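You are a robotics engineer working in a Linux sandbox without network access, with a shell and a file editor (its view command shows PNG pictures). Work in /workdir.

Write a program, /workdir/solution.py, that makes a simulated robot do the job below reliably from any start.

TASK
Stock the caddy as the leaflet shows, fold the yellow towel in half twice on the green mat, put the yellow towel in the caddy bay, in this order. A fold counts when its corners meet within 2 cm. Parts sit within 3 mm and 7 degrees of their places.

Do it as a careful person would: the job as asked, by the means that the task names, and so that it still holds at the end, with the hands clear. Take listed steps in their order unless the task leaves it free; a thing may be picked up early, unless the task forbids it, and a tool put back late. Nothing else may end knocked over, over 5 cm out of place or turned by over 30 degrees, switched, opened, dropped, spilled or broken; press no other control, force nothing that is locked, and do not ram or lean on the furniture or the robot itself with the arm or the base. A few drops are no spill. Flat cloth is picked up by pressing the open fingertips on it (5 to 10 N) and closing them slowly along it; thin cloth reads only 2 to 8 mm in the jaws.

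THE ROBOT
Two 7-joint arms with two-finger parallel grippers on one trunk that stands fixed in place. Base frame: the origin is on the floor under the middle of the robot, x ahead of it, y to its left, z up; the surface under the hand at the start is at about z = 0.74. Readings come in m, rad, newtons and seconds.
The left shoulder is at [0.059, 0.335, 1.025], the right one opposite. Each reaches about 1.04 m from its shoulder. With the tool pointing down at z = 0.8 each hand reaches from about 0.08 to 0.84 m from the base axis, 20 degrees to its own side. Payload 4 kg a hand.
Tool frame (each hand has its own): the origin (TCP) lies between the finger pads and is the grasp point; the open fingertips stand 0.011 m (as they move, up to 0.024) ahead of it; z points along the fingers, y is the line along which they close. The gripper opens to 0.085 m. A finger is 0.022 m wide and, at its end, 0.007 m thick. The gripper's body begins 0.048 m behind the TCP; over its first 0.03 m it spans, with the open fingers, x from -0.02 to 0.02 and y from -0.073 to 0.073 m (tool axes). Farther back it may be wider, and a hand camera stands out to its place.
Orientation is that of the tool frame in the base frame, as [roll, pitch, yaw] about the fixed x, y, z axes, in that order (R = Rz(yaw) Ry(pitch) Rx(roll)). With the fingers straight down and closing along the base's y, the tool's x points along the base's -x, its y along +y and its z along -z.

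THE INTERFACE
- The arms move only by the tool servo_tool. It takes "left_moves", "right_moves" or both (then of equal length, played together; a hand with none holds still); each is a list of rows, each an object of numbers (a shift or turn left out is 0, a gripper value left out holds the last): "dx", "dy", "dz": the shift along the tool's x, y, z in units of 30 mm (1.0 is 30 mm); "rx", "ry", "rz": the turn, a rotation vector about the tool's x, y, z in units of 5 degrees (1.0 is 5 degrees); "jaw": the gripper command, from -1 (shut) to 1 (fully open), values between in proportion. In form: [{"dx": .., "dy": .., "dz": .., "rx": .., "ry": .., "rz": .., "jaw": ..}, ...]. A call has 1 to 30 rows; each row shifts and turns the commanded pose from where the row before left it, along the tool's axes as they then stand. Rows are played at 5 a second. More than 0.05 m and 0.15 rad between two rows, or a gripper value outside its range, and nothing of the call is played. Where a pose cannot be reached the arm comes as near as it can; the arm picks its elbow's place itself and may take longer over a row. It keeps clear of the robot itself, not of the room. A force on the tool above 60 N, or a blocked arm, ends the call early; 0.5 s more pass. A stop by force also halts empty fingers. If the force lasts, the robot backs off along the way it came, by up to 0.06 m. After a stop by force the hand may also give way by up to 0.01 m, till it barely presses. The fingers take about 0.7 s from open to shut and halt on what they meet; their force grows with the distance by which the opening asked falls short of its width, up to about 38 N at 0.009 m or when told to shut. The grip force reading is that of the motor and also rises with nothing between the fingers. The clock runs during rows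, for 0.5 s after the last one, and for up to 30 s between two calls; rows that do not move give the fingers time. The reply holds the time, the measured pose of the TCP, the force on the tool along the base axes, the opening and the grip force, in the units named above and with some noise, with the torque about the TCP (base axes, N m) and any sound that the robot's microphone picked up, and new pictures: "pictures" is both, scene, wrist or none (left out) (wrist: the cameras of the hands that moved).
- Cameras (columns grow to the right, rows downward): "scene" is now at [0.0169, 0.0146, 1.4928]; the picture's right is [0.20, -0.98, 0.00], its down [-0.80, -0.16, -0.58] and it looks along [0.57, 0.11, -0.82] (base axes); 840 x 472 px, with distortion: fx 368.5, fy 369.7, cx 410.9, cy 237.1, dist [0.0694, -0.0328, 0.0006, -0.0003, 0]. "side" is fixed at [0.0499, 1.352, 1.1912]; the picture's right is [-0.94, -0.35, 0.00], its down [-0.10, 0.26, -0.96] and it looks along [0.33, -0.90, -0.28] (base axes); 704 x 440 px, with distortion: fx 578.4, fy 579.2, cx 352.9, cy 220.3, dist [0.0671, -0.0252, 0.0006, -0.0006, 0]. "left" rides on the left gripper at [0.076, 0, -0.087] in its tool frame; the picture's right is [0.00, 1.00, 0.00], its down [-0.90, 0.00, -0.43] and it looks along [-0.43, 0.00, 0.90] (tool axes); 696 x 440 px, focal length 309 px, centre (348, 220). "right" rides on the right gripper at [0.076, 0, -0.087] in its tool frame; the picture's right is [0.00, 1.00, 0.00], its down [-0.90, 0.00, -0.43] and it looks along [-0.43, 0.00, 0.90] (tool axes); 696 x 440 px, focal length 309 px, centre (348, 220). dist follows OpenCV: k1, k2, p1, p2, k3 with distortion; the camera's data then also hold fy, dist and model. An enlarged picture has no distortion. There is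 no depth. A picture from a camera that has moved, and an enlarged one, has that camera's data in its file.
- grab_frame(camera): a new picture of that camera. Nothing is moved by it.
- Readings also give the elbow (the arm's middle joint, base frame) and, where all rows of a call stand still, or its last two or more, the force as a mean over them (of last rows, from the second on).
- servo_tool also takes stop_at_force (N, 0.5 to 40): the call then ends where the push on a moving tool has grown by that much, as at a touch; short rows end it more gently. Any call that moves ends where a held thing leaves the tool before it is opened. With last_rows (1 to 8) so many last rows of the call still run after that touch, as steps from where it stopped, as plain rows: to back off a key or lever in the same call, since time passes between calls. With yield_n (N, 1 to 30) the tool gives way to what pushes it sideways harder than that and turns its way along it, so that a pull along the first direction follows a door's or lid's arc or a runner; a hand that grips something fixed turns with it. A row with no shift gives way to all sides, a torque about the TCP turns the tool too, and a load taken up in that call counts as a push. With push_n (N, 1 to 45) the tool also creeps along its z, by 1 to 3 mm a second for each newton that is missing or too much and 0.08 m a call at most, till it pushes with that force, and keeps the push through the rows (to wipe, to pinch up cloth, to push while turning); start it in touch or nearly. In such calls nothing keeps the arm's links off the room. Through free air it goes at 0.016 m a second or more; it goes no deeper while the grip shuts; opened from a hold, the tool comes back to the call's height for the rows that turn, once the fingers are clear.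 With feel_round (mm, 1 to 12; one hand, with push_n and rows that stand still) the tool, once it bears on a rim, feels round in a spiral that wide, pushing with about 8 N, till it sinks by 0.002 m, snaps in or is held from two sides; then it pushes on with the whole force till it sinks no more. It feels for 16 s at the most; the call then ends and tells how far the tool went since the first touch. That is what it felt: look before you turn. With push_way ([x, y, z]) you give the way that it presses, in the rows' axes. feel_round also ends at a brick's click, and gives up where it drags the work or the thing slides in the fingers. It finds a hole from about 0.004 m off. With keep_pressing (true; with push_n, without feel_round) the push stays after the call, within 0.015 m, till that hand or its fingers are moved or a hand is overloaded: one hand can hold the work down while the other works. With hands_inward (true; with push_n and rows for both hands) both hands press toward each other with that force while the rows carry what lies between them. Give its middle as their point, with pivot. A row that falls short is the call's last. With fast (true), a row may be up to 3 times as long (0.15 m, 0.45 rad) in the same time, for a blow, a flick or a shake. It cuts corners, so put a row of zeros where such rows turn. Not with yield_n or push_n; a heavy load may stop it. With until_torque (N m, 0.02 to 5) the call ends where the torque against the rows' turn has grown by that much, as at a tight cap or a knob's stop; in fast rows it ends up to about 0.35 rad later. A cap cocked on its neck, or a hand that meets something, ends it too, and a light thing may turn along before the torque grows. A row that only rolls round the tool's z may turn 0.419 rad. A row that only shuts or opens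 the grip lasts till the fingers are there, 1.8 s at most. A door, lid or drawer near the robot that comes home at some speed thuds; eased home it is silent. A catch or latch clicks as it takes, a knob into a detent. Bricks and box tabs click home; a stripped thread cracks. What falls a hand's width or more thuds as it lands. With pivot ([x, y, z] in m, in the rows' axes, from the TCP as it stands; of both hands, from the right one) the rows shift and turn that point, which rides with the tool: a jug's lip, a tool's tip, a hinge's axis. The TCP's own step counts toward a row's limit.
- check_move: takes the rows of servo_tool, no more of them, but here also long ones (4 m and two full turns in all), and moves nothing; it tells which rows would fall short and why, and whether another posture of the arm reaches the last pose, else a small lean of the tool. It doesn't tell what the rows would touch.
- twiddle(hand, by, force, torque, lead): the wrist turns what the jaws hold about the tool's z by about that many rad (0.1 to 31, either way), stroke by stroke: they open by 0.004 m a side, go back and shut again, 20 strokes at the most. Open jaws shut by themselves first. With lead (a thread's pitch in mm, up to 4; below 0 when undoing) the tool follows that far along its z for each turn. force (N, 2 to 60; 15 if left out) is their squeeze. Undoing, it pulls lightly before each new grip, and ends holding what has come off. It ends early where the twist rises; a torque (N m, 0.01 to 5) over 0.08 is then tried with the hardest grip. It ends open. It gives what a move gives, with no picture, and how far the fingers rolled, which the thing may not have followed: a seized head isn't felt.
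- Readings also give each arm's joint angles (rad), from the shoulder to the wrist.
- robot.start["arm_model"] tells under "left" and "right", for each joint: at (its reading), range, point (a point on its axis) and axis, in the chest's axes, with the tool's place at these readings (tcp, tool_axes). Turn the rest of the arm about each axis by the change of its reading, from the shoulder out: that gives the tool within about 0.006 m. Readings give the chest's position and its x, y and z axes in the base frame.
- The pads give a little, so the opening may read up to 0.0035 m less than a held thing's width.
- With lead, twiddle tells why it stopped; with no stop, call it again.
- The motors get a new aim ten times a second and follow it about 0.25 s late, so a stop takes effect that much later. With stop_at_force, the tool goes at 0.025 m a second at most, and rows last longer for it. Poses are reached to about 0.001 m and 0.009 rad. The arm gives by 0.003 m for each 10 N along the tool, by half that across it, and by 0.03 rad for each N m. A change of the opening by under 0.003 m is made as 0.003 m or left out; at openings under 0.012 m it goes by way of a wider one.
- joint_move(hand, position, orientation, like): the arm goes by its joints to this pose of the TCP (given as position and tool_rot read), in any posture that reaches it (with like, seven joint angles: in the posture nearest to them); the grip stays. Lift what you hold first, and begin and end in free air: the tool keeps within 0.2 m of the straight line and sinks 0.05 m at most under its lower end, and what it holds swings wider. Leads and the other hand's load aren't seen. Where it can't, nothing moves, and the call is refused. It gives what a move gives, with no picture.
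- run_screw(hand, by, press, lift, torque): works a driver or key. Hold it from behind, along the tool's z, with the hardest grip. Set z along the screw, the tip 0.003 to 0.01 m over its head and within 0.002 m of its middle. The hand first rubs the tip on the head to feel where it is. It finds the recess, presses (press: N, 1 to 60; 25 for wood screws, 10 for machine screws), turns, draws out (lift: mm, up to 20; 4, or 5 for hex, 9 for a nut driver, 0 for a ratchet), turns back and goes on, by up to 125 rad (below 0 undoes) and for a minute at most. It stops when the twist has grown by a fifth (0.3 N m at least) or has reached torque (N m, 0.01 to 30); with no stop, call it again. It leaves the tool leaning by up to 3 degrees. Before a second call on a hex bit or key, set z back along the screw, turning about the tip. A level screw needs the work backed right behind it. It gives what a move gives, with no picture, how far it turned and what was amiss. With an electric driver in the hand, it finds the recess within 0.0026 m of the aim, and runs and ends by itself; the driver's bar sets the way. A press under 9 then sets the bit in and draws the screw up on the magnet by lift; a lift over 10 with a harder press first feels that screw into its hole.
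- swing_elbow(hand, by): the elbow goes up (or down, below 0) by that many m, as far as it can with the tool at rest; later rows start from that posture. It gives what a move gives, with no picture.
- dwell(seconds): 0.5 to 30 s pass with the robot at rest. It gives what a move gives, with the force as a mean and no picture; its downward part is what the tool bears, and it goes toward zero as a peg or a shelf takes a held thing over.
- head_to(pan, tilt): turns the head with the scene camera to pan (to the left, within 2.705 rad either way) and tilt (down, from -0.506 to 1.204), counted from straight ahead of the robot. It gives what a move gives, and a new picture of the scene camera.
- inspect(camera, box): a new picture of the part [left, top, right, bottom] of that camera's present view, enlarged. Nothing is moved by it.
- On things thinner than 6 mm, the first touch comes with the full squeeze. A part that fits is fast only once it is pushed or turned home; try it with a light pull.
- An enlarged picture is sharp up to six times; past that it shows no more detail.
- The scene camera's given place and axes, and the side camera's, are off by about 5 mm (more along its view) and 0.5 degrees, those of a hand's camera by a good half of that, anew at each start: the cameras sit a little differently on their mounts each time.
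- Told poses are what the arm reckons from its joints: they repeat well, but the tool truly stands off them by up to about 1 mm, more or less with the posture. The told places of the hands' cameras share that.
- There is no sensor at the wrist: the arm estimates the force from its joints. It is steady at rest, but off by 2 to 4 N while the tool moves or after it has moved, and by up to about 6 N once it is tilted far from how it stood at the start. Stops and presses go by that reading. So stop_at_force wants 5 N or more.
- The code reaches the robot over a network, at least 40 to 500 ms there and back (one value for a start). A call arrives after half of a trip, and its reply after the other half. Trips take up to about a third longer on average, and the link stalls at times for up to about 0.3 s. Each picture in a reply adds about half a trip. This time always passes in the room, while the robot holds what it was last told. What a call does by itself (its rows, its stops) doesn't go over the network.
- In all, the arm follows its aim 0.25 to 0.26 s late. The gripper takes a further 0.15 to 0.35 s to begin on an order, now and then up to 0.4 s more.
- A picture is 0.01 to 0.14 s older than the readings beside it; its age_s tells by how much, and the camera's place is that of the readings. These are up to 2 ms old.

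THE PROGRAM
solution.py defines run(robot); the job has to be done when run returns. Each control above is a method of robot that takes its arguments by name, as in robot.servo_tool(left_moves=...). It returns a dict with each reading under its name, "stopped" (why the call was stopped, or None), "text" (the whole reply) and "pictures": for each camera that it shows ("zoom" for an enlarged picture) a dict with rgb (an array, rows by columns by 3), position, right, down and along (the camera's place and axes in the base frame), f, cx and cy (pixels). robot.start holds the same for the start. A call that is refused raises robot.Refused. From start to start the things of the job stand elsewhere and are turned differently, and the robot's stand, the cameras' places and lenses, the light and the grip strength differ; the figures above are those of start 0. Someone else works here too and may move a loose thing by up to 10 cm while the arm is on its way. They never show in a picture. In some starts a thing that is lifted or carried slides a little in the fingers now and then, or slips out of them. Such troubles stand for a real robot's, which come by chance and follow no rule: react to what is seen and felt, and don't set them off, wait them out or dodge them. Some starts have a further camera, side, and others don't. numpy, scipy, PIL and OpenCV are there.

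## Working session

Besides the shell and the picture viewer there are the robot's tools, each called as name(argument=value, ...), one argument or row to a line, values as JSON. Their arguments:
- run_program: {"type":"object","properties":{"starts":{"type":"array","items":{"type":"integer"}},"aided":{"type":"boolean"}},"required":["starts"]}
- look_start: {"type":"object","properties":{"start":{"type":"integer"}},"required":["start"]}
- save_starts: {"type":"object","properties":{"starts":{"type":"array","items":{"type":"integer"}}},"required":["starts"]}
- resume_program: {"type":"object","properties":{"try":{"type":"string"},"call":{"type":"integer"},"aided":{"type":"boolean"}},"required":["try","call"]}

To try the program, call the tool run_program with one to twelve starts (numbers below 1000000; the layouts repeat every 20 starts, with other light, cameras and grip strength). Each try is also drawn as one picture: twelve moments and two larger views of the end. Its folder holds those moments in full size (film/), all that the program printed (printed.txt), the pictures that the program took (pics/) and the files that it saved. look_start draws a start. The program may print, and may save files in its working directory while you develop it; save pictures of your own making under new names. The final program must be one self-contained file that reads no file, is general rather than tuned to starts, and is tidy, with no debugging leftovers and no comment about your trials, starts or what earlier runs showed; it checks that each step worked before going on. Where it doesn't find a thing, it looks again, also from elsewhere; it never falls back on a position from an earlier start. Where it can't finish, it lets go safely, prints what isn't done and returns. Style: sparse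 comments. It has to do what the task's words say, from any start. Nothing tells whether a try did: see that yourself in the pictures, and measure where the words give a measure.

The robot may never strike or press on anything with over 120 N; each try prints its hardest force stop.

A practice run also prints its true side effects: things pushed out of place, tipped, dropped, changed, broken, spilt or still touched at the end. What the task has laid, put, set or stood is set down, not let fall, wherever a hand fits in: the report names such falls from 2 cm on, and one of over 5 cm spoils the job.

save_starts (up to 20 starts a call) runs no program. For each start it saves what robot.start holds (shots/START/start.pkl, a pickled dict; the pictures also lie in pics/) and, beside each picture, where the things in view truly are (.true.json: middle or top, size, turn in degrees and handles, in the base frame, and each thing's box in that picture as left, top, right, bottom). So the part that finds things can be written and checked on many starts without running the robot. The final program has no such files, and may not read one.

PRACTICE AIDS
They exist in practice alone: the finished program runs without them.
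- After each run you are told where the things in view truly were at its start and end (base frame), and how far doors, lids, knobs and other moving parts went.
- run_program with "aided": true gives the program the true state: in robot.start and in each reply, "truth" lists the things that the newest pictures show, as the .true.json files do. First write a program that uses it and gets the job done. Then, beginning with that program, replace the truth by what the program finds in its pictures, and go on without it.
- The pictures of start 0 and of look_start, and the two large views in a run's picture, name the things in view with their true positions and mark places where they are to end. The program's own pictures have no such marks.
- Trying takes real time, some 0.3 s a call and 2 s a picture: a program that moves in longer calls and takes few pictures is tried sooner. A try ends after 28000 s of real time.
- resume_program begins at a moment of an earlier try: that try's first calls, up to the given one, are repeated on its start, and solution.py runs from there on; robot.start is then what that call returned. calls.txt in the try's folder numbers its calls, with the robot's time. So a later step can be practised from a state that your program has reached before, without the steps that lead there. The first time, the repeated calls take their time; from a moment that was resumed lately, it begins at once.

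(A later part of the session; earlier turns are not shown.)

run_program(
  starts=[152,153,154,155,156,157,158,159,160,161],
  aided=false,
)

```text
start 152: the program ran to its end; ended at 423 s after 231 calls; force stops 0; side effects: none; picture: runs/109_start152/film.png
truly, at the start (base frame, m): mix oil bottle middle [0.355, -0.372, 0.789], turned -84.0 degrees; mix oil bottle middle [0.738, -0.331, 0.789], turned 152.0 degrees; fuel stabilizer bottle middle [0.506, -0.375, 0.796], turned -2.0 degrees; grease jar middle [0.436, -0.479, 0.769], turned 3.0 degrees; plug socket middle [0.535, -0.501, 0.771], turned 54.0 degrees; long spark plug middle [0.41, -0.332, 0.787], turned 0.0 degrees; long spark plug middle [0.41, -0.38, 0.787], turned 0.0 degrees; tire gauge middle [0.41, -0.428, 0.808], turned 0.0 degrees; yellow towel middle [0.663, 0.183, 0.761], its own corners [[0.639, 0.202, 0.743], [0.62, 0.084, 0.779], [0.623, 0.076, 0.777], [0.774, 0.221, 0.742]], 31% lying open; green mat top [0.55, 0.185, 0.742], turned -90.0 degrees; caddy bay top [0.469, -0.16, 0.744], turned -90.0 degrees; tractor caddy middle [0.525, -0.16, 0.757], turned -90.0 degrees
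truly, at the end (base frame, m): mix oil bottle middle [0.651, -0.137, 0.793], turned -23.0 degrees; mix oil bottle middle [0.651, -0.078, 0.793], turned 55.0 degrees; fuel stabilizer bottle middle [0.652, -0.197, 0.8], turned 58.0 degrees; grease jar middle [0.591, -0.082, 0.773], turned 33.0 degrees; plug socket middle [0.498, -0.46, 0.754], turned 43.0 degrees; long spark plug middle [0.41, -0.332, 0.787], turned 0.0 degrees; long spark plug middle [0.41, -0.38, 0.787], turned 0.0 degrees; tire gauge middle [0.653, -0.249, 0.807], turned -21.0 degrees; yellow towel middle [0.663, 0.183, 0.761], its own corners [[0.639, 0.202, 0.743], [0.62, 0.084, 0.779], [0.623, 0.076, 0.777], [0.774, 0.221, 0.742]], 31% lying open; green mat top [0.55, 0.185, 0.742], turned -90.0 degrees; caddy bay top [0.469, -0.16, 0.744], turned -90.0 degrees; starter pawl box middle [0.45, 0.55, 0.75], turned 7.0 degrees
Not done: stocking the caddy, folding the towel and putting it in the bay, the last check (the plug socket could not be stocked).

start 153: the program ran to its end; ended at 2712 s after 1295 calls; force stops 0; side effects: none; picture: runs/109_start153/film.png
truly, at the start (base frame, m): mix oil bottle middle [0.686, -0.32, 0.789], turned -102.0 degrees; mix oil bottle middle [0.589, -0.294, 0.789], turned 42.0 degrees; fuel stabilizer bottle middle [0.514, -0.267, 0.796], turned 135.0 degrees; grease jar middle [0.602, -0.408, 0.769], turned -112.0 degrees; plug socket middle [0.793, -0.201, 0.771], turned 53.0 degrees; long spark plug middle [0.46, -0.232, 0.787], turned 0.0 degrees; long spark plug middle [0.46, -0.28, 0.787], turned 0.0 degrees; tire gauge middle [0.46, -0.328, 0.808], turned 0.0 degrees; yellow towel middle [0.616, 0.33, 0.766], its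 own corners [[0.593, 0.33, 0.743], [0.633, 0.222, 0.764], [0.55, 0.279, 0.761], [0.674, 0.384, 0.744]], 21% lying open; green mat top [0.6, 0.285, 0.742], turned -90.0 degrees; caddy bay top [0.519, -0.06, 0.744], turned -90.0 degrees; tractor caddy middle [0.575, -0.06, 0.757], turned -90.0 degrees
truly, at the end (base frame, m): mix oil bottle middle [0.704, -0.041, 0.793], turned -43.0 degrees; mix oil bottle middle [0.704, 0.017, 0.793], turned 55.0 degrees; fuel stabilizer bottle middle [0.703, -0.103, 0.8], turned -177.0 degrees; grease jar middle [0.643, 0.014, 0.773], turned -111.0 degrees; plug socket middle [0.643, -0.043, 0.775], turned -28.0 degrees; long spark plug middle [0.642, -0.146, 0.787], turned 29.0 degrees; long spark plug middle [0.641, -0.096, 0.787], turned -31.0 degrees; tire gauge middle [0.701, -0.156, 0.807], turned 19.0 degrees; yellow towel middle [0.577, 0.234, 0.745], its own corners [[0.713, 0.332, 0.757], [0.432, 0.277, 0.751], [0.409, 0.259, 0.743], [0.683, 0.337, 0.743]], 51% lying open; green mat top [0.6, 0.285, 0.742], turned -90.0 degrees; caddy bay top [0.52, -0.062, 0.744], turned -91.0 degrees; tractor caddy middle [0.576, -0.063, 0.757], turned -91.0 degrees; starter pawl box middle [0.5, 0.65, 0.75], turned 7.0 degrees
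Not done: folding the towel and putting it in the bay, the last check (the towel would not fold).

start 154: the program ran to its end; ended at 2735 s after 1241 calls; force stops 0; side effects: none; picture: runs/109_start154/film.png
truly, at the start (base frame, m): mix oil bottle middle [0.516, -0.42, 0.789], turned -90.0 degrees; mix oil bottle middle [0.563, -0.359, 0.789], turned -39.0 degrees; fuel stabilizer bottle middle [0.729, -0.431, 0.796], turned 42.0 degrees; grease jar middle [0.54, -0.493, 0.769], turned -131.0 degrees; plug socket middle [0.394, -0.504, 0.771], turned -34.0 degrees; long spark plug middle [0.41, -0.332, 0.787], turned 0.0 degrees; long spark plug middle [0.41, -0.38, 0.787], turned 0.0 degrees; tire gauge middle [0.41, -0.428, 0.808], turned 0.0 degrees; yellow towel middle [0.628, 0.17, 0.759], its own corners [[0.628, 0.179, 0.743], [0.549, 0.111, 0.745], [0.573, 0.077, 0.758], [0.75, 0.207, 0.743]], 30% lying open; green mat top [0.55, 0.185, 0.742], turned -90.0 degrees; caddy bay top [0.469, -0.16, 0.744], turned -90.0 degrees; tractor caddy middle [0.525, -0.16, 0.757], turned -90.0 degrees
truly, at the end (base frame, m): mix oil bottle middle [0.651, -0.082, 0.793], turned -67.0 degrees; mix oil bottle middle [0.654, -0.141, 0.793], turned 24.0 degrees; fuel stabilizer bottle middle [0.657, -0.201, 0.8], turned -166.0 degrees; grease jar middle [0.589, -0.089, 0.773], turned -97.0 degrees; plug socket middle [0.592, -0.145, 0.775], turned -51.0 degrees; long spark plug middle [0.596, -0.249, 0.787], turned 32.0 degrees; long spark plug middle [0.595, -0.198, 0.787], turned -20.0 degrees; tire gauge middle [0.659, -0.254, 0.807], turned -18.0 degrees; yellow towel middle [0.608, 0.186, 0.745], its own corners [[0.744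, 0.315, 0.769], [0.486, 0.352, 0.754], [0.453, 0.047, 0.743], [0.739, 0.034, 0.753]], 91% lying open; green mat top [0.55, 0.185, 0.742], turned -90.0 degrees; caddy bay top [0.471, -0.172, 0.744], turned -87.0 degrees; leaflet middle [0.89, -0.23, 0.873], turned -90.0 degrees; tractor caddy middle [0.527, -0.169, 0.757], turned -87.0 degrees; starter pawl box middle [0.45, 0.55, 0.75], turned 7.0 degrees
Not done: folding the towel and putting it in the bay, the last check (the towel would not fold).

start 155: the program ran to its end; ended at 2727 s after 1301 calls; force stops 1, the hardest at 60 N; side effects: none; picture: runs/109_start155/film.png
truly, at the start (base frame, m): mix oil bottle middle [0.437, -0.303, 0.789], turned -65.0 degrees; mix oil bottle middle [0.398, -0.446, 0.789], turned 15.0 degrees; fuel stabilizer bottle middle [0.622, -0.295, 0.796], turned -179.0 degrees; grease jar middle [0.574, -0.386, 0.769], turned -133.0 degrees; plug socket middle [0.538, -0.326, 0.771], turned -40.0 degrees; long spark plug middle [0.36, -0.282, 0.787], turned 0.0 degrees; long spark plug middle [0.36, -0.33, 0.787], turned 0.0 degrees; tire gauge middle [0.36, -0.378, 0.808], turned 0.0 degrees; yellow towel middle [0.501, 0.191, 0.763], its own corners [[0.481, 0.198, 0.743], [0.456, 0.106, 0.756], [0.457, 0.099, 0.753], [0.59, 0.236, 0.743]], 25% lying open; green mat top [0.5, 0.235, 0.742], turned -90.0 degrees; caddy bay top [0.419, -0.11, 0.744], turned -90.0 degrees; tractor caddy middle [0.475, -0.11, 0.757], turned -90.0 degrees; leaflet middle [0.837, -0.177, 0.873], turned -91.0 degrees
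truly, at the end (base frame, m): mix oil bottle middle [0.601, -0.087, 0.793], turned -15.0 degrees; mix oil bottle middle [0.601, -0.028, 0.793], turned 65.0 degrees; fuel stabilizer bottle middle [0.602, -0.148, 0.8], turned -128.0 degrees; grease jar middle [0.54, -0.031, 0.773], turned -123.0 degrees; plug socket middle [0.541, -0.089, 0.775], turned -81.0 degrees; long spark plug middle [0.541, -0.191, 0.787], turned 30.0 degrees; long spark plug middle [0.54, -0.142, 0.787], turned -30.0 degrees; tire gauge middle [0.602, -0.199, 0.807], turned 20.0 degrees; yellow towel middle [0.503, 0.281, 0.753], its own corners [[0.408, 0.113, 0.743], [0.44, 0.3, 0.769], [0.604, 0.431, 0.743], [0.447, 0.245, 0.773]], 37% lying open; green mat top [0.5, 0.235, 0.742], turned -90.0 degrees; caddy bay top [0.419, -0.11, 0.744], turned -90.0 degrees; starter pawl box middle [0.4, 0.6, 0.75], turned 7.0 degrees; tractor caddy middle [0.475, -0.11, 0.757], turned -90.0 degrees; leaflet middle [0.848, 0.9, 0.873], turned -90.0 degrees
Not done: folding the towel and putting it in the bay, the last check (the towel would not fold).

start 156: the program ran to its end; ended at 647 s after 296 calls; force stops 0; side effects: none; picture: runs/109_start156/film.png
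truly, at the start (base frame, m): mix oil bottle middle [0.692, -0.267, 0.789], turned -39.0 degrees; mix oil bottle middle [0.678, -0.354, 0.789], turned -73.0 degrees; fuel stabilizer bottle middle [0.403, -0.347, 0.796], turned -140.0 degrees; grease jar middle [0.58, -0.255, 0.769], turned -15.0 degrees; plug socket middle [0.472, -0.401, 0.771], turned -56.0 degrees; long spark plug middle [0.46, -0.232, 0.787], turned 0.0 degrees; long spark plug middle [0.46, -0.28, 0.787], turned 0.0 degrees; tire gauge middle [0.46, -0.328, 0.808], turned 0.0 degrees; yellow towel middle [0.651, 0.288, 0.763], its own corners [[0.626, 0.309, 0.743], [0.627, 0.199, 0.781], [0.591, 0.251, 0.784], [0.719, 0.333, 0.743]], 23% lying open; green mat top [0.6, 0.285, 0.742], turned -90.0 degrees; caddy bay top [0.519, -0.06, 0.744], turned -90.0 degrees; tractor caddy middle [0.575, -0.06, 0.757], turned -90.0 degrees
truly, at the end (base frame, m): mix oil bottle middle [0.703, -0.031, 0.793], turned 12.0 degrees; mix oil bottle middle [0.703, 0.03, 0.793], turned -52.0 degrees; fuel stabilizer bottle middle [0.702, -0.091, 0.8], turned -80.0 degrees; grease jar middle [0.643, 0.026, 0.773], turned -15.0 degrees; plug socket middle [0.642, -0.033, 0.775], turned -86.0 degrees; long spark plug middle [0.641, -0.134, 0.787], turned 29.0 degrees; long spark plug middle [0.641, -0.085, 0.787], turned -30.0 degrees; tire gauge middle [0.703, -0.142, 0.807], turned 21.0 degrees; yellow towel middle [0.52, -0.048, 0.747], its own corners [[0.592, 0.032, 0.749], [0.593, 0.022, 0.745], [0.589, 0.024, 0.751], [0.584, 0.032, 0.749]], 27% lying open; green mat top [0.6, 0.285, 0.742], turned -90.0 degrees; caddy bay top [0.519, -0.052, 0.744], turned -90.0 degrees; tractor caddy middle [0.576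, -0.052, 0.757], turned -90.0 degrees; leaflet middle [0.95, -0.069, 0.873], turned -89.0 degrees; starter pawl box middle [0.5, 0.65, 0.75], turned 7.0 degrees
Done: the caddy is stocked and the folded towel lies in its bay.

start 157: the program ran to its end; ended at 1751 s after 860 calls; force stops 0; side effects: none; picture: runs/109_start157/film.png
truly, at the start (base frame, m): mix oil bottle middle [0.797, -0.355, 0.789], turned 62.0 degrees; mix oil bottle middle [0.624, -0.3, 0.789], turned -85.0 degrees; fuel stabilizer bottle middle [0.628, -0.383, 0.796], turned -83.0 degrees; grease jar middle [0.548, -0.376, 0.769], turned -31.0 degrees; plug socket middle [0.709, -0.287, 0.771], turned -30.0 degrees; long spark plug middle [0.46, -0.232, 0.787], turned 0.0 degrees; long spark plug middle [0.46, -0.28, 0.787], turned 0.0 degrees; tire gauge middle [0.46, -0.328, 0.808], turned 0.0 degrees; yellow towel middle [0.627, 0.262, 0.764], its own corners [[0.6, 0.278, 0.743], [0.593, 0.169, 0.782], [0.59, 0.17, 0.774], [0.693, 0.319, 0.743]], 23% lying open; green mat top [0.6, 0.285, 0.742], turned -90.0 degrees; caddy bay top [0.519, -0.06, 0.744], turned -90.0 degrees; tractor caddy middle [0.575, -0.06, 0.757], turned -90.0 degrees
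truly, at the end (base frame, m): mix oil bottle middle [0.701, -0.036, 0.793], turned 102.0 degrees; mix oil bottle middle [0.702, 0.023, 0.793], turned -106.0 degrees; fuel stabilizer bottle middle [0.703, -0.098, 0.8], turned -23.0 degrees; grease jar middle [0.642, 0.019, 0.773], turned -21.0 degrees; plug socket middle [0.642, -0.039, 0.775], turned -70.0 degrees; long spark plug middle [0.641, -0.142, 0.787], turned 31.0 degrees; long spark plug middle [0.641, -0.092, 0.787], turned -29.0 degrees; tire gauge middle [0.703, -0.15, 0.807], turned 21.0 degrees; yellow towel middle [0.518, -0.056, 0.748], its own corners [[0.59, 0.018, 0.753], [0.587, 0.024, 0.752], [0.588, 0.024, 0.747], [0.59, 0.014, 0.747]], 25% lying open; green mat top [0.6, 0.285, 0.742], turned -90.0 degrees; caddy bay top [0.519, -0.06, 0.744], turned -90.0 degrees; tractor caddy middle [0.575, -0.06, 0.757], turned -90.0 degrees; leaflet middle [0.93, -0.051, 0.873], turned -98.0 degrees; starter pawl box middle [0.5, 0.65, 0.75], turned 7.0 degrees
Done: the caddy is stocked and the folded towel lies in its bay.

start 158: the program ran to its end; ended at 2705 s after 1136 calls; force stops 0; side effects: none; picture: runs/109_start158/film.png
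truly, at the start (base frame, m): mix oil bottle middle [0.551, -0.389, 0.789], turned 14.0 degrees; mix oil bottle middle [0.513, -0.462, 0.789], turned -15.0 degrees; fuel stabilizer bottle middle [0.386, -0.495, 0.796], turned 116.0 degrees; grease jar middle [0.3, -0.393, 0.769], turned 119.0 degrees; plug socket middle [0.656, -0.347, 0.771], turned 71.0 degrees; long spark plug middle [0.36, -0.332, 0.787], turned 0.0 degrees; long spark plug middle [0.36, -0.38, 0.787], turned 0.0 degrees; tire gauge middle [0.36, -0.428, 0.808], turned 0.0 degrees; yellow towel middle [0.543, 0.113, 0.766], its own corners [[0.521, 0.128, 0.743], [0.553, 0.016, 0.781], [0.515, 0.026, 0.76], [0.607, 0.154, 0.743]], 20% lying open; green mat top [0.5, 0.185, 0.742], turned -90.0 degrees; caddy bay top [0.419, -0.16, 0.744], turned -90.0 degrees; tractor caddy middle [0.475, -0.16, 0.757], turned -90.0 degrees; leaflet middle [0.821, -0.29, 0.873], turned -83.0 degrees
truly, at the end (base frame, m): mix oil bottle middle [0.603, -0.083, 0.793], turned 23.0 degrees; mix oil bottle middle [0.602, -0.143, 0.793], turned 54.0 degrees; fuel stabilizer bottle middle [0.601, -0.205, 0.8], turned -165.0 degrees; grease jar middle [0.543, -0.087, 0.773], turned 129.0 degrees; plug socket middle [0.541, -0.145, 0.775], turned 31.0 degrees; long spark plug middle [0.539, -0.248, 0.787], turned 25.0 degrees; long spark plug middle [0.539, -0.197, 0.787], turned -31.0 degrees; tire gauge middle [0.6, -0.257, 0.807], turned -30.0 degrees; yellow towel middle [0.419, 0.114, 0.747], its own corners [[0.488, 0.19, 0.752], [0.483, 0.169, 0.743], [0.488, 0.19, 0.768], [0.483, 0.189, 0.763]], 26% lying open; green mat top [0.5, 0.185, 0.742], turned -90.0 degrees; caddy bay top [0.418, -0.163, 0.744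], turned -91.0 degrees; tractor caddy middle [0.475, -0.164, 0.757], turned -91.0 degrees
Not done: folding the towel and putting it in the bay, the last check (the towel would not fold).

start 159: the program ran to its end; ended at 2716 s after 1283 calls; force stops 0; side effects: none; picture: runs/109_start159/film.png
truly, at the start (base frame, m): mix oil bottle middle [0.562, -0.293, 0.789], turned -77.0 degrees; mix oil bottle middle [0.596, -0.437, 0.789], turned -107.0 degrees; fuel stabilizer bottle middle [0.429, -0.42, 0.796], turned 113.0 degrees; grease jar middle [0.656, -0.277, 0.769], turned 176.0 degrees; plug socket middle [0.292, -0.369, 0.771], turned -80.0 degrees; long spark plug middle [0.36, -0.282, 0.787], turned 0.0 degrees; long spark plug middle [0.36, -0.33, 0.787], turned 0.0 degrees; tire gauge middle [0.36, -0.378, 0.808], turned 0.0 degrees; yellow towel middle [0.52, 0.264, 0.761], its own corners [[0.507, 0.279, 0.743], [0.44, 0.207, 0.752], [0.463, 0.191, 0.782], [0.631, 0.292, 0.743]], 26% lying open; green mat top [0.5, 0.235, 0.742], turned -90.0 degrees; caddy bay top [0.419, -0.11, 0.744], turned -90.0 degrees; tractor caddy middle [0.475, -0.11, 0.757], turned -90.0 degrees
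truly, at the end (base frame, m): mix oil bottle middle [0.602, -0.089, 0.793], turned -28.0 degrees; mix oil bottle middle [0.604, -0.031, 0.793], turned -68.0 degrees; fuel stabilizer bottle middle [0.602, -0.149, 0.8], turned -178.0 degrees; grease jar middle [0.541, -0.034, 0.773], turned 176.0 degrees; plug socket middle [0.541, -0.091, 0.775], turned 69.0 degrees; long spark plug middle [0.54, -0.144, 0.787], turned -31.0 degrees; long spark plug middle [0.54, -0.194, 0.787], turned 30.0 degrees; tire gauge middle [0.603, -0.201, 0.807], turned 21.0 degrees; yellow towel middle [0.552, 0.243, 0.744], its own corners [[0.693, 0.08, 0.748], [0.406, 0.092, 0.756], [0.426, 0.411, 0.748], [0.701, 0.398, 0.743]], 96% lying open; green mat top [0.5, 0.235, 0.742], turned -90.0 degrees; caddy bay top [0.419, -0.11, 0.744], turned -90.0 degrees; tractor caddy middle [0.475, -0.111, 0.757], turned -90.0 degrees; leaflet middle [0.808, -0.223, 0.873], turned -92.0 degrees
Not done: folding the towel and putting it in the bay, the last check (the towel would not fold).

start 160: the program ran to its end; ended at 2704 s after 1138 calls; force stops 0; side effects: none; picture: runs/109_start160/film.png
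truly, at the start (base frame, m): mix oil bottle middle [0.643, -0.26, 0.789], turned -168.0 degrees; mix oil bottle middle [0.756, -0.239, 0.789], turned 22.0 degrees; fuel stabilizer bottle middle [0.402, -0.228, 0.796], turned 96.0 degrees; grease jar middle [0.553, -0.246, 0.769], turned -61.0 degrees; plug socket middle [0.409, -0.164, 0.771], turned -177.0 degrees; long spark plug middle [0.46, -0.182, 0.787], turned 0.0 degrees; long spark plug middle [0.46, -0.23, 0.787], turned 0.0 degrees; tire gauge middle [0.46, -0.278, 0.808], turned 0.0 degrees; yellow towel middle [0.635, 0.331, 0.764], its own corners [[0.618, 0.34, 0.743], [0.615, 0.234, 0.75], [0.602, 0.24, 0.759], [0.692, 0.391, 0.743]], 24% lying open; green mat top [0.6, 0.335, 0.742], turned -90.0 degrees; caddy bay top [0.519, -0.01, 0.744], turned -90.0 degrees; tractor caddy middle [0.575, -0.01, 0.757], turned -90.0 degrees
truly, at the end (base frame, m): mix oil bottle middle [0.724, 0.07, 0.793], turned -149.0 degrees; mix oil bottle middle [0.722, 0.01, 0.793], turned 69.0 degrees; fuel stabilizer bottle middle [0.719, -0.051, 0.8], turned 114.0 degrees; grease jar middle [0.664, 0.067, 0.773], turned -62.0 degrees; plug socket middle [0.661, 0.009, 0.775], turned 120.0 degrees; long spark plug middle [0.656, -0.092, 0.787], turned 28.0 degrees; long spark plug middle [0.66, -0.043, 0.787], turned -43.0 degrees; tire gauge middle [0.717, -0.104, 0.807], turned 18.0 degrees; yellow towel middle [0.691, 0.321, 0.747], its own corners [[0.581, 0.353, 0.744], [0.83, 0.424, 0.748], [0.825, 0.202, 0.752], [0.558, 0.163, 0.743]], 73% lying open; green mat top [0.6, 0.335, 0.742], turned -90.0 degrees; caddy bay top [0.537, -0.006, 0.744], turned -92.0 degrees; leaflet middle [0.94, -0.101, 0.873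], turned -86.0 degrees; tractor caddy middle [0.594, -0.008, 0.757], turned -92.0 degrees; starter pawl box middle [0.5, 0.7, 0.75], turned 7.0 degrees
Not done: folding the towel and putting it in the bay, the last check (the towel would not fold).

start 161: the program ran to its end; ended at 2703 s after 1310 calls; force stops 0; side effects: none; picture: runs/109_start161/film.png
truly, at the start (base frame, m): mix oil bottle middle [0.46, -0.372, 0.789], turned 104.0 degrees; mix oil bottle middle [0.66, -0.434, 0.789], turned -148.0 degrees; fuel stabilizer bottle middle [0.813, -0.374, 0.796], turned 88.0 degrees; grease jar middle [0.526, -0.448, 0.769], turned 173.0 degrees; plug socket middle [0.464, -0.263, 0.771], turned 51.0 degrees; long spark plug middle [0.51, -0.282, 0.787], turned 0.0 degrees; long spark plug middle [0.51, -0.33, 0.787], turned 0.0 degrees; tire gauge middle [0.51, -0.378, 0.808], turned 0.0 degrees; yellow towel middle [0.638, 0.207, 0.764], its own corners [[0.62, 0.221, 0.743], [0.601, 0.114, 0.764], [0.568, 0.138, 0.773], [0.711, 0.263, 0.743]], 24% lying open; green mat top [0.65, 0.235, 0.742], turned -90.0 degrees; caddy bay top [0.569, -0.11, 0.744], turned -90.0 degrees; tractor caddy middle [0.625, -0.11, 0.757], turned -90.0 degrees
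truly, at the end (base frame, m): mix oil bottle middle [0.753, -0.088, 0.793], turned 150.0 degrees; mix oil bottle middle [0.753, -0.028, 0.793], turned -117.0 degrees; fuel stabilizer bottle middle [0.752, -0.148, 0.8], turned 136.0 degrees; grease jar middle [0.691, -0.033, 0.773], turned -157.0 degrees; plug socket middle [0.69, -0.09, 0.775], turned 1.0 degrees; long spark plug middle [0.691, -0.143, 0.787], turned -30.0 degrees; long spark plug middle [0.692, -0.191, 0.787], turned 27.0 degrees; tire gauge middle [0.752, -0.201, 0.807], turned 20.0 degrees; yellow towel middle [0.678, 0.239, 0.744], its own corners [[0.818, 0.074, 0.749], [0.524, 0.087, 0.748], [0.546, 0.409, 0.748], [0.839, 0.384, 0.748]], 98% lying open; green mat top [0.65, 0.235, 0.742], turned -90.0 degrees; caddy bay top [0.569, -0.11, 0.744], turned -90.0 degrees; tractor caddy middle [0.625, -0.11, 0.757], turned -90.0 degrees; starter pawl box middle [0.55, 0.6, 0.75], turned 7.0 degrees
Not done: folding the towel and putting it in the bay, the last check (the towel would not fold).
```

```bash
cd /workdir && diff tmp/final_107.py tmp/final_108.py; ls runs/109_start152 runs/109_start158; tail -32 runs/109_start152/calls.txt | cut -c1-220; cat runs/109_start152/printed.txt | tail -5
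```

```text
802,804c802,804
<     def untangle(self, hand):
<         """Takes a raised arm whose shoulder has swung round back to its usual posture."""
<         if abs(self.joints(hand)[0]) > 1.7:
---
>     def untangle(self, hand, anyway=False):
>         """Takes a raised arm whose joints have swung round back to its usual posture."""
>         if anyway or np.abs(self.joints(hand) - USUAL_JOINTS)[:6].max() > 1.7:
1092c1092,1093
< PATIENCE = 3600
---
> TRIES = 3
> PATIENCE = 2700
1227a1229,1233
>     def __init__(self, robot):
>         super().__init__(robot)
>         self.dice, self.let_go_at, self.laid, self.ironed, self.green = np.random.default_rng(0), [], X, [], None
>         self.folds = self.flips = self.tries = self.unfoldings = self.mishaps = 0
> 
1249c1255
<             self.untangle(hand)
---
>             self.untangle(hand, self.mishaps > 1)
1348a1355,1360
>     def set_free(self, ways, w, sweep):
>         """Lets go only if the hands have come down."""
>         if max(self.fingertips(h)[2] for h in ways) > MAT + 0.06:
>             raise Lost
>         self.let_go(ways, w, sweep)
> 
1375c1387
<         self.let_go({hand: way}, 0.03, 0.02)
---
>         self.set_free({hand: way}, 0.03, 0.02)
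1430c1442
<         start, end = (max(x - 0.25, 0.28), min(x + 0.14, 0.77)) if way[0] > 0 else (min(x + 0.21, 0.83), x - 0.135)
---
>         start, end = (max(x - 0.21, 0.28), min(x + 0.15, 0.785)) if way[0] > 0 else (min(x + 0.21, 0.83), x - 0.135)
1434c1446
<         self.let_go({h: way for h in HANDS}, 0.016, 0.03)
---
>         self.set_free({h: way for h in HANDS}, 0.016, 0.03)
1442c1454
<             bar.go((np.array([max(self.mat[0] - 0.19, 0.3), self.mat[1]]), 0.37), angle=np.pi / 2, speed=0.15)
---
>             bar.go((np.array([max(self.mat[0] - 0.14, 0.3), self.mat[1]]), 0.37), angle=np.pi / 2, speed=0.15)
1479c1491
<         if folded == 2:
---
>         if folded == 2 or folded and self.unfoldings % 4 == 0:
1495a1508,1515
>     def put_down(self, hand):
>         """Lowers what this hand holds onto the middle of the mat."""
>         path = [posture(hand, self.mat, height, outward(hand, self.mat) + np.pi, self.posts()) for height in (0.4, 0.02)]
>         self.go({hand: path[:1]})
>         self.untangle(hand, True)
>         self.go({hand: path}, speed=0.12)
>         self.let_go({hand: X}, 0.03, 0.0)
> 
1497,1505c1517,1528
<         """Puts down whatever the hands still hold and lifts them clear."""
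<         held = [h for h in HANDS if self.holds_cloth(h)]
<         if held and max(self.fingertips(h)[2] for h in held) < MAT + 0.02:
<             self.unpinch(held)
<         elif len(held) == 2:
<             self.lay_out(Bar(self))
<         elif held:
<             self.make_room(held[0])
<             self.trail(held[0])
---
>         """Puts down whatever the hands still hold, by ever simpler means, and lifts them clear."""
>         for attempt in range(3):
>             held = [h for h in HANDS if self.holds_cloth(h)]
>             with contextlib.suppress(Lost, self.robot.Refused):
>                 if held and max(self.fingertips(h)[2] for h in held) < MAT + 0.02:
>                     self.unpinch(held)
>                 elif len(held) == 2 and attempt == 0:
>                     self.lay_out(Bar(self))
>                 elif held:
>                     self.move(HANDS[held[0] == "left"], w=0.04)
>                     self.make_room(held[0])
>                     (self.trail, self.put_down)[attempt == 2](held[0])
1506a1530
>         self.mishaps += 1
1600c1624
<     def scatter(self, corner, u, v, strip=0.0):
---
>     def scatter(self, corner, u, v, strip=0.0, fan=0.35):
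1604c1628
<         tips = [whole.farthest(unit(way + k * (u - v))) for k in (0.35, 0, -0.35)]
---
>         tips = [whole.farthest(unit(way + k * (u - v))) for k in (0.35, 0, -fan)]
1617c1641
<         slack = self.slack(5)
---
>         slack = self.slack(12)
1624c1648
<         return max(self.scatter(a, out, side), flare + 0.003, 2 * abs(excess)) < limit + slack
---
>         return max(self.scatter(a, out, side, fan=0.48), flare + 0.003, 2 * abs(excess)) < limit + slack
1656a1681,1682
>         # A ridge that is let go again leaves a ruck, so this is the last try.
>         self.tries = TRIES
1735c1761
<         return (np.abs(local(self.caddy, cloth.rim) - BAY) < BAY_HALF + 0.004).all() and self.is_quartered(cloth, 0.019)
---
>         return (np.abs(local(self.caddy, cloth.rim) - BAY) < BAY_HALF + 0.004).all() and self.is_quartered(cloth, 0.016)
1752c1778
<         if self.tries < 4 and (self.is_flat, self.is_halved, lambda c: self.is_quartered(c, 0.017))[self.folds](cloth):
---
>         if self.tries <= TRIES and (self.is_flat, self.is_halved, lambda c: self.is_quartered(c, 0.017))[self.folds](cloth):
1762,1763d1787
<         self.dice, self.let_go_at, self.laid, self.ironed, self.green = np.random.default_rng(0), [], X, [], None
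<         self.folds = self.flips = self.tries = self.unfoldings = 0
1770a1795
>                     self.mishaps = 0
runs/109_start152:
calls.txt
film
film.png
pics
printed.txt
solution.py

runs/109_start158:
calls.txt
film
film.png
pics
printed.txt
solution.py
200 347.5 s grab_frame
201 349.4 s servo_tool
202 349.5 s grab_frame
203 357.9 s servo_tool
204 358.0 s grab_frame
205 359.7 s servo_tool
206 359.8 s grab_frame
207 361.8 s servo_tool
208 361.9 s grab_frame
209 377.4 s servo_tool
210 377.5 s grab_frame
211 381.1 s servo_tool
212 381.2 s grab_frame
213 386.3 s servo_tool
214 386.4 s grab_frame
215 388.1 s servo_tool
216 388.2 s grab_frame
217 390.1 s servo_tool
218 390.1 s grab_frame
219 394.6 s servo_tool
220 394.7 s grab_frame
221 396.3 s servo_tool
222 396.4 s grab_frame
223 398.3 s servo_tool
224 398.4 s grab_frame
225 406.7 s servo_tool
226 406.8 s grab_frame
227 408.4 s servo_tool
228 408.5 s grab_frame
229 410.4 s servo_tool
230 410.6 s grab_frame
231 423.1 s servo_tool
Not done: stocking the caddy, folding the towel and putting it in the bay, the last check (the plug socket could not be stocked).
```

save_starts(
  starts=[0],
)

```text
shots/0: start.pkl, pics/000_scene.true.json, pics/000_right.true.json, pics/000_left.true.json, pics/000_side.true.json
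```

View /workdir/runs/109_start152/film.png

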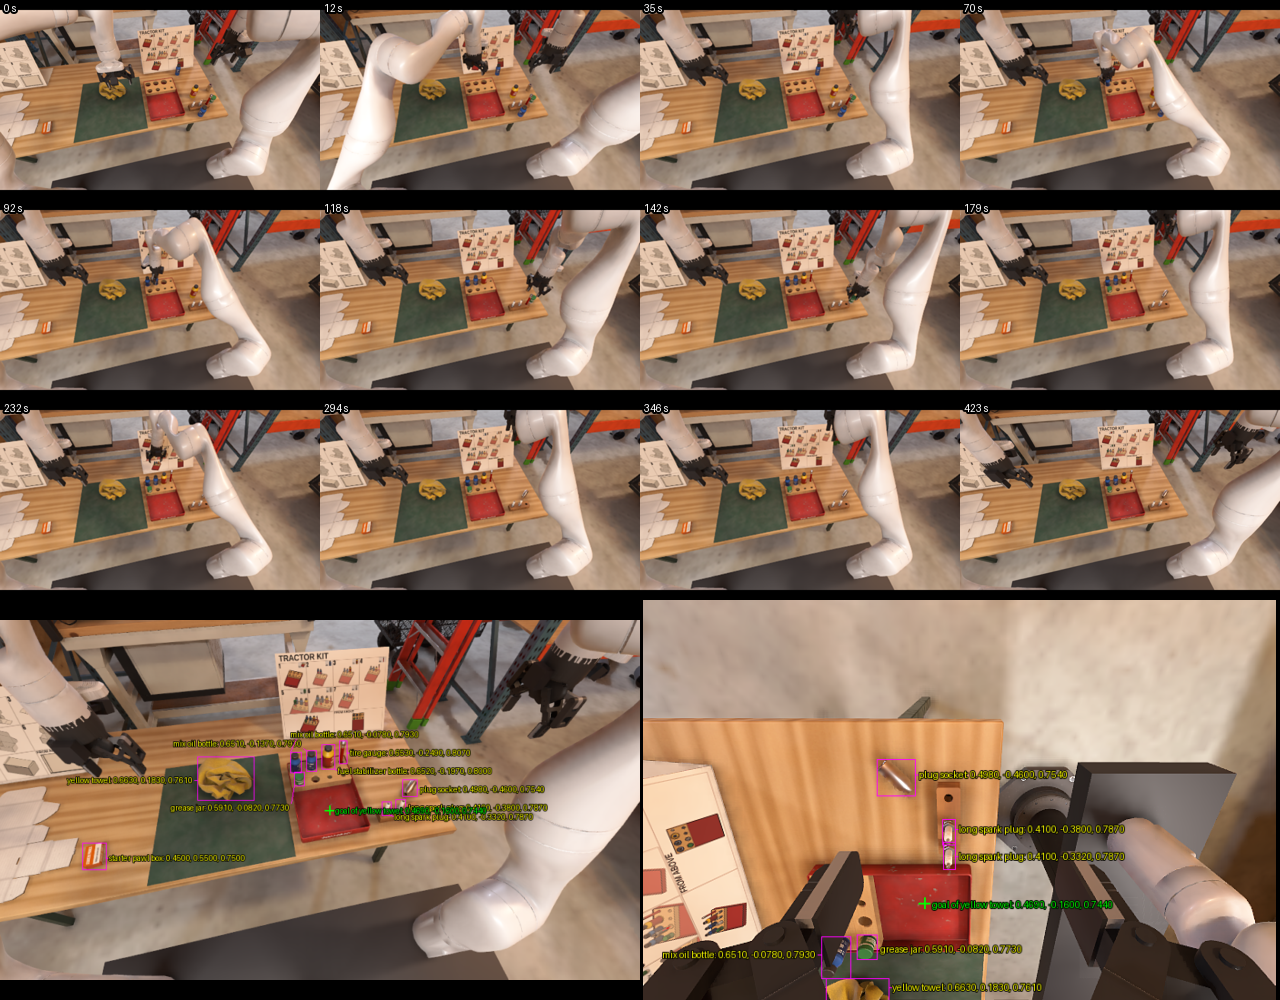

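```bash
cd /workdir && sed 's/^PATIENCE = 3600/PATIENCE = 9000/' tmp/final_107.py > solution.py && diff runs/107_start140/solution.py solution.py; python3 -c "import solution; print('imports', callable(solution.run))"; grep -n -A3 "def slack" solution.py; grep -nE "open\(|pickle|truth|imwrite|np\.load|np\.save" solution.py | head
```

```text
1092c1092
< PATIENCE = 3600
---
> PATIENCE = 9000
imports True
1737:    def slack(self, after):
1738-        """The checks keep a margin to the task's measure, which is given up bit by bit after many refolds."""
1739-        return np.clip(0.001 * (self.unfoldings - after), 0, 0.004)
1740-
```

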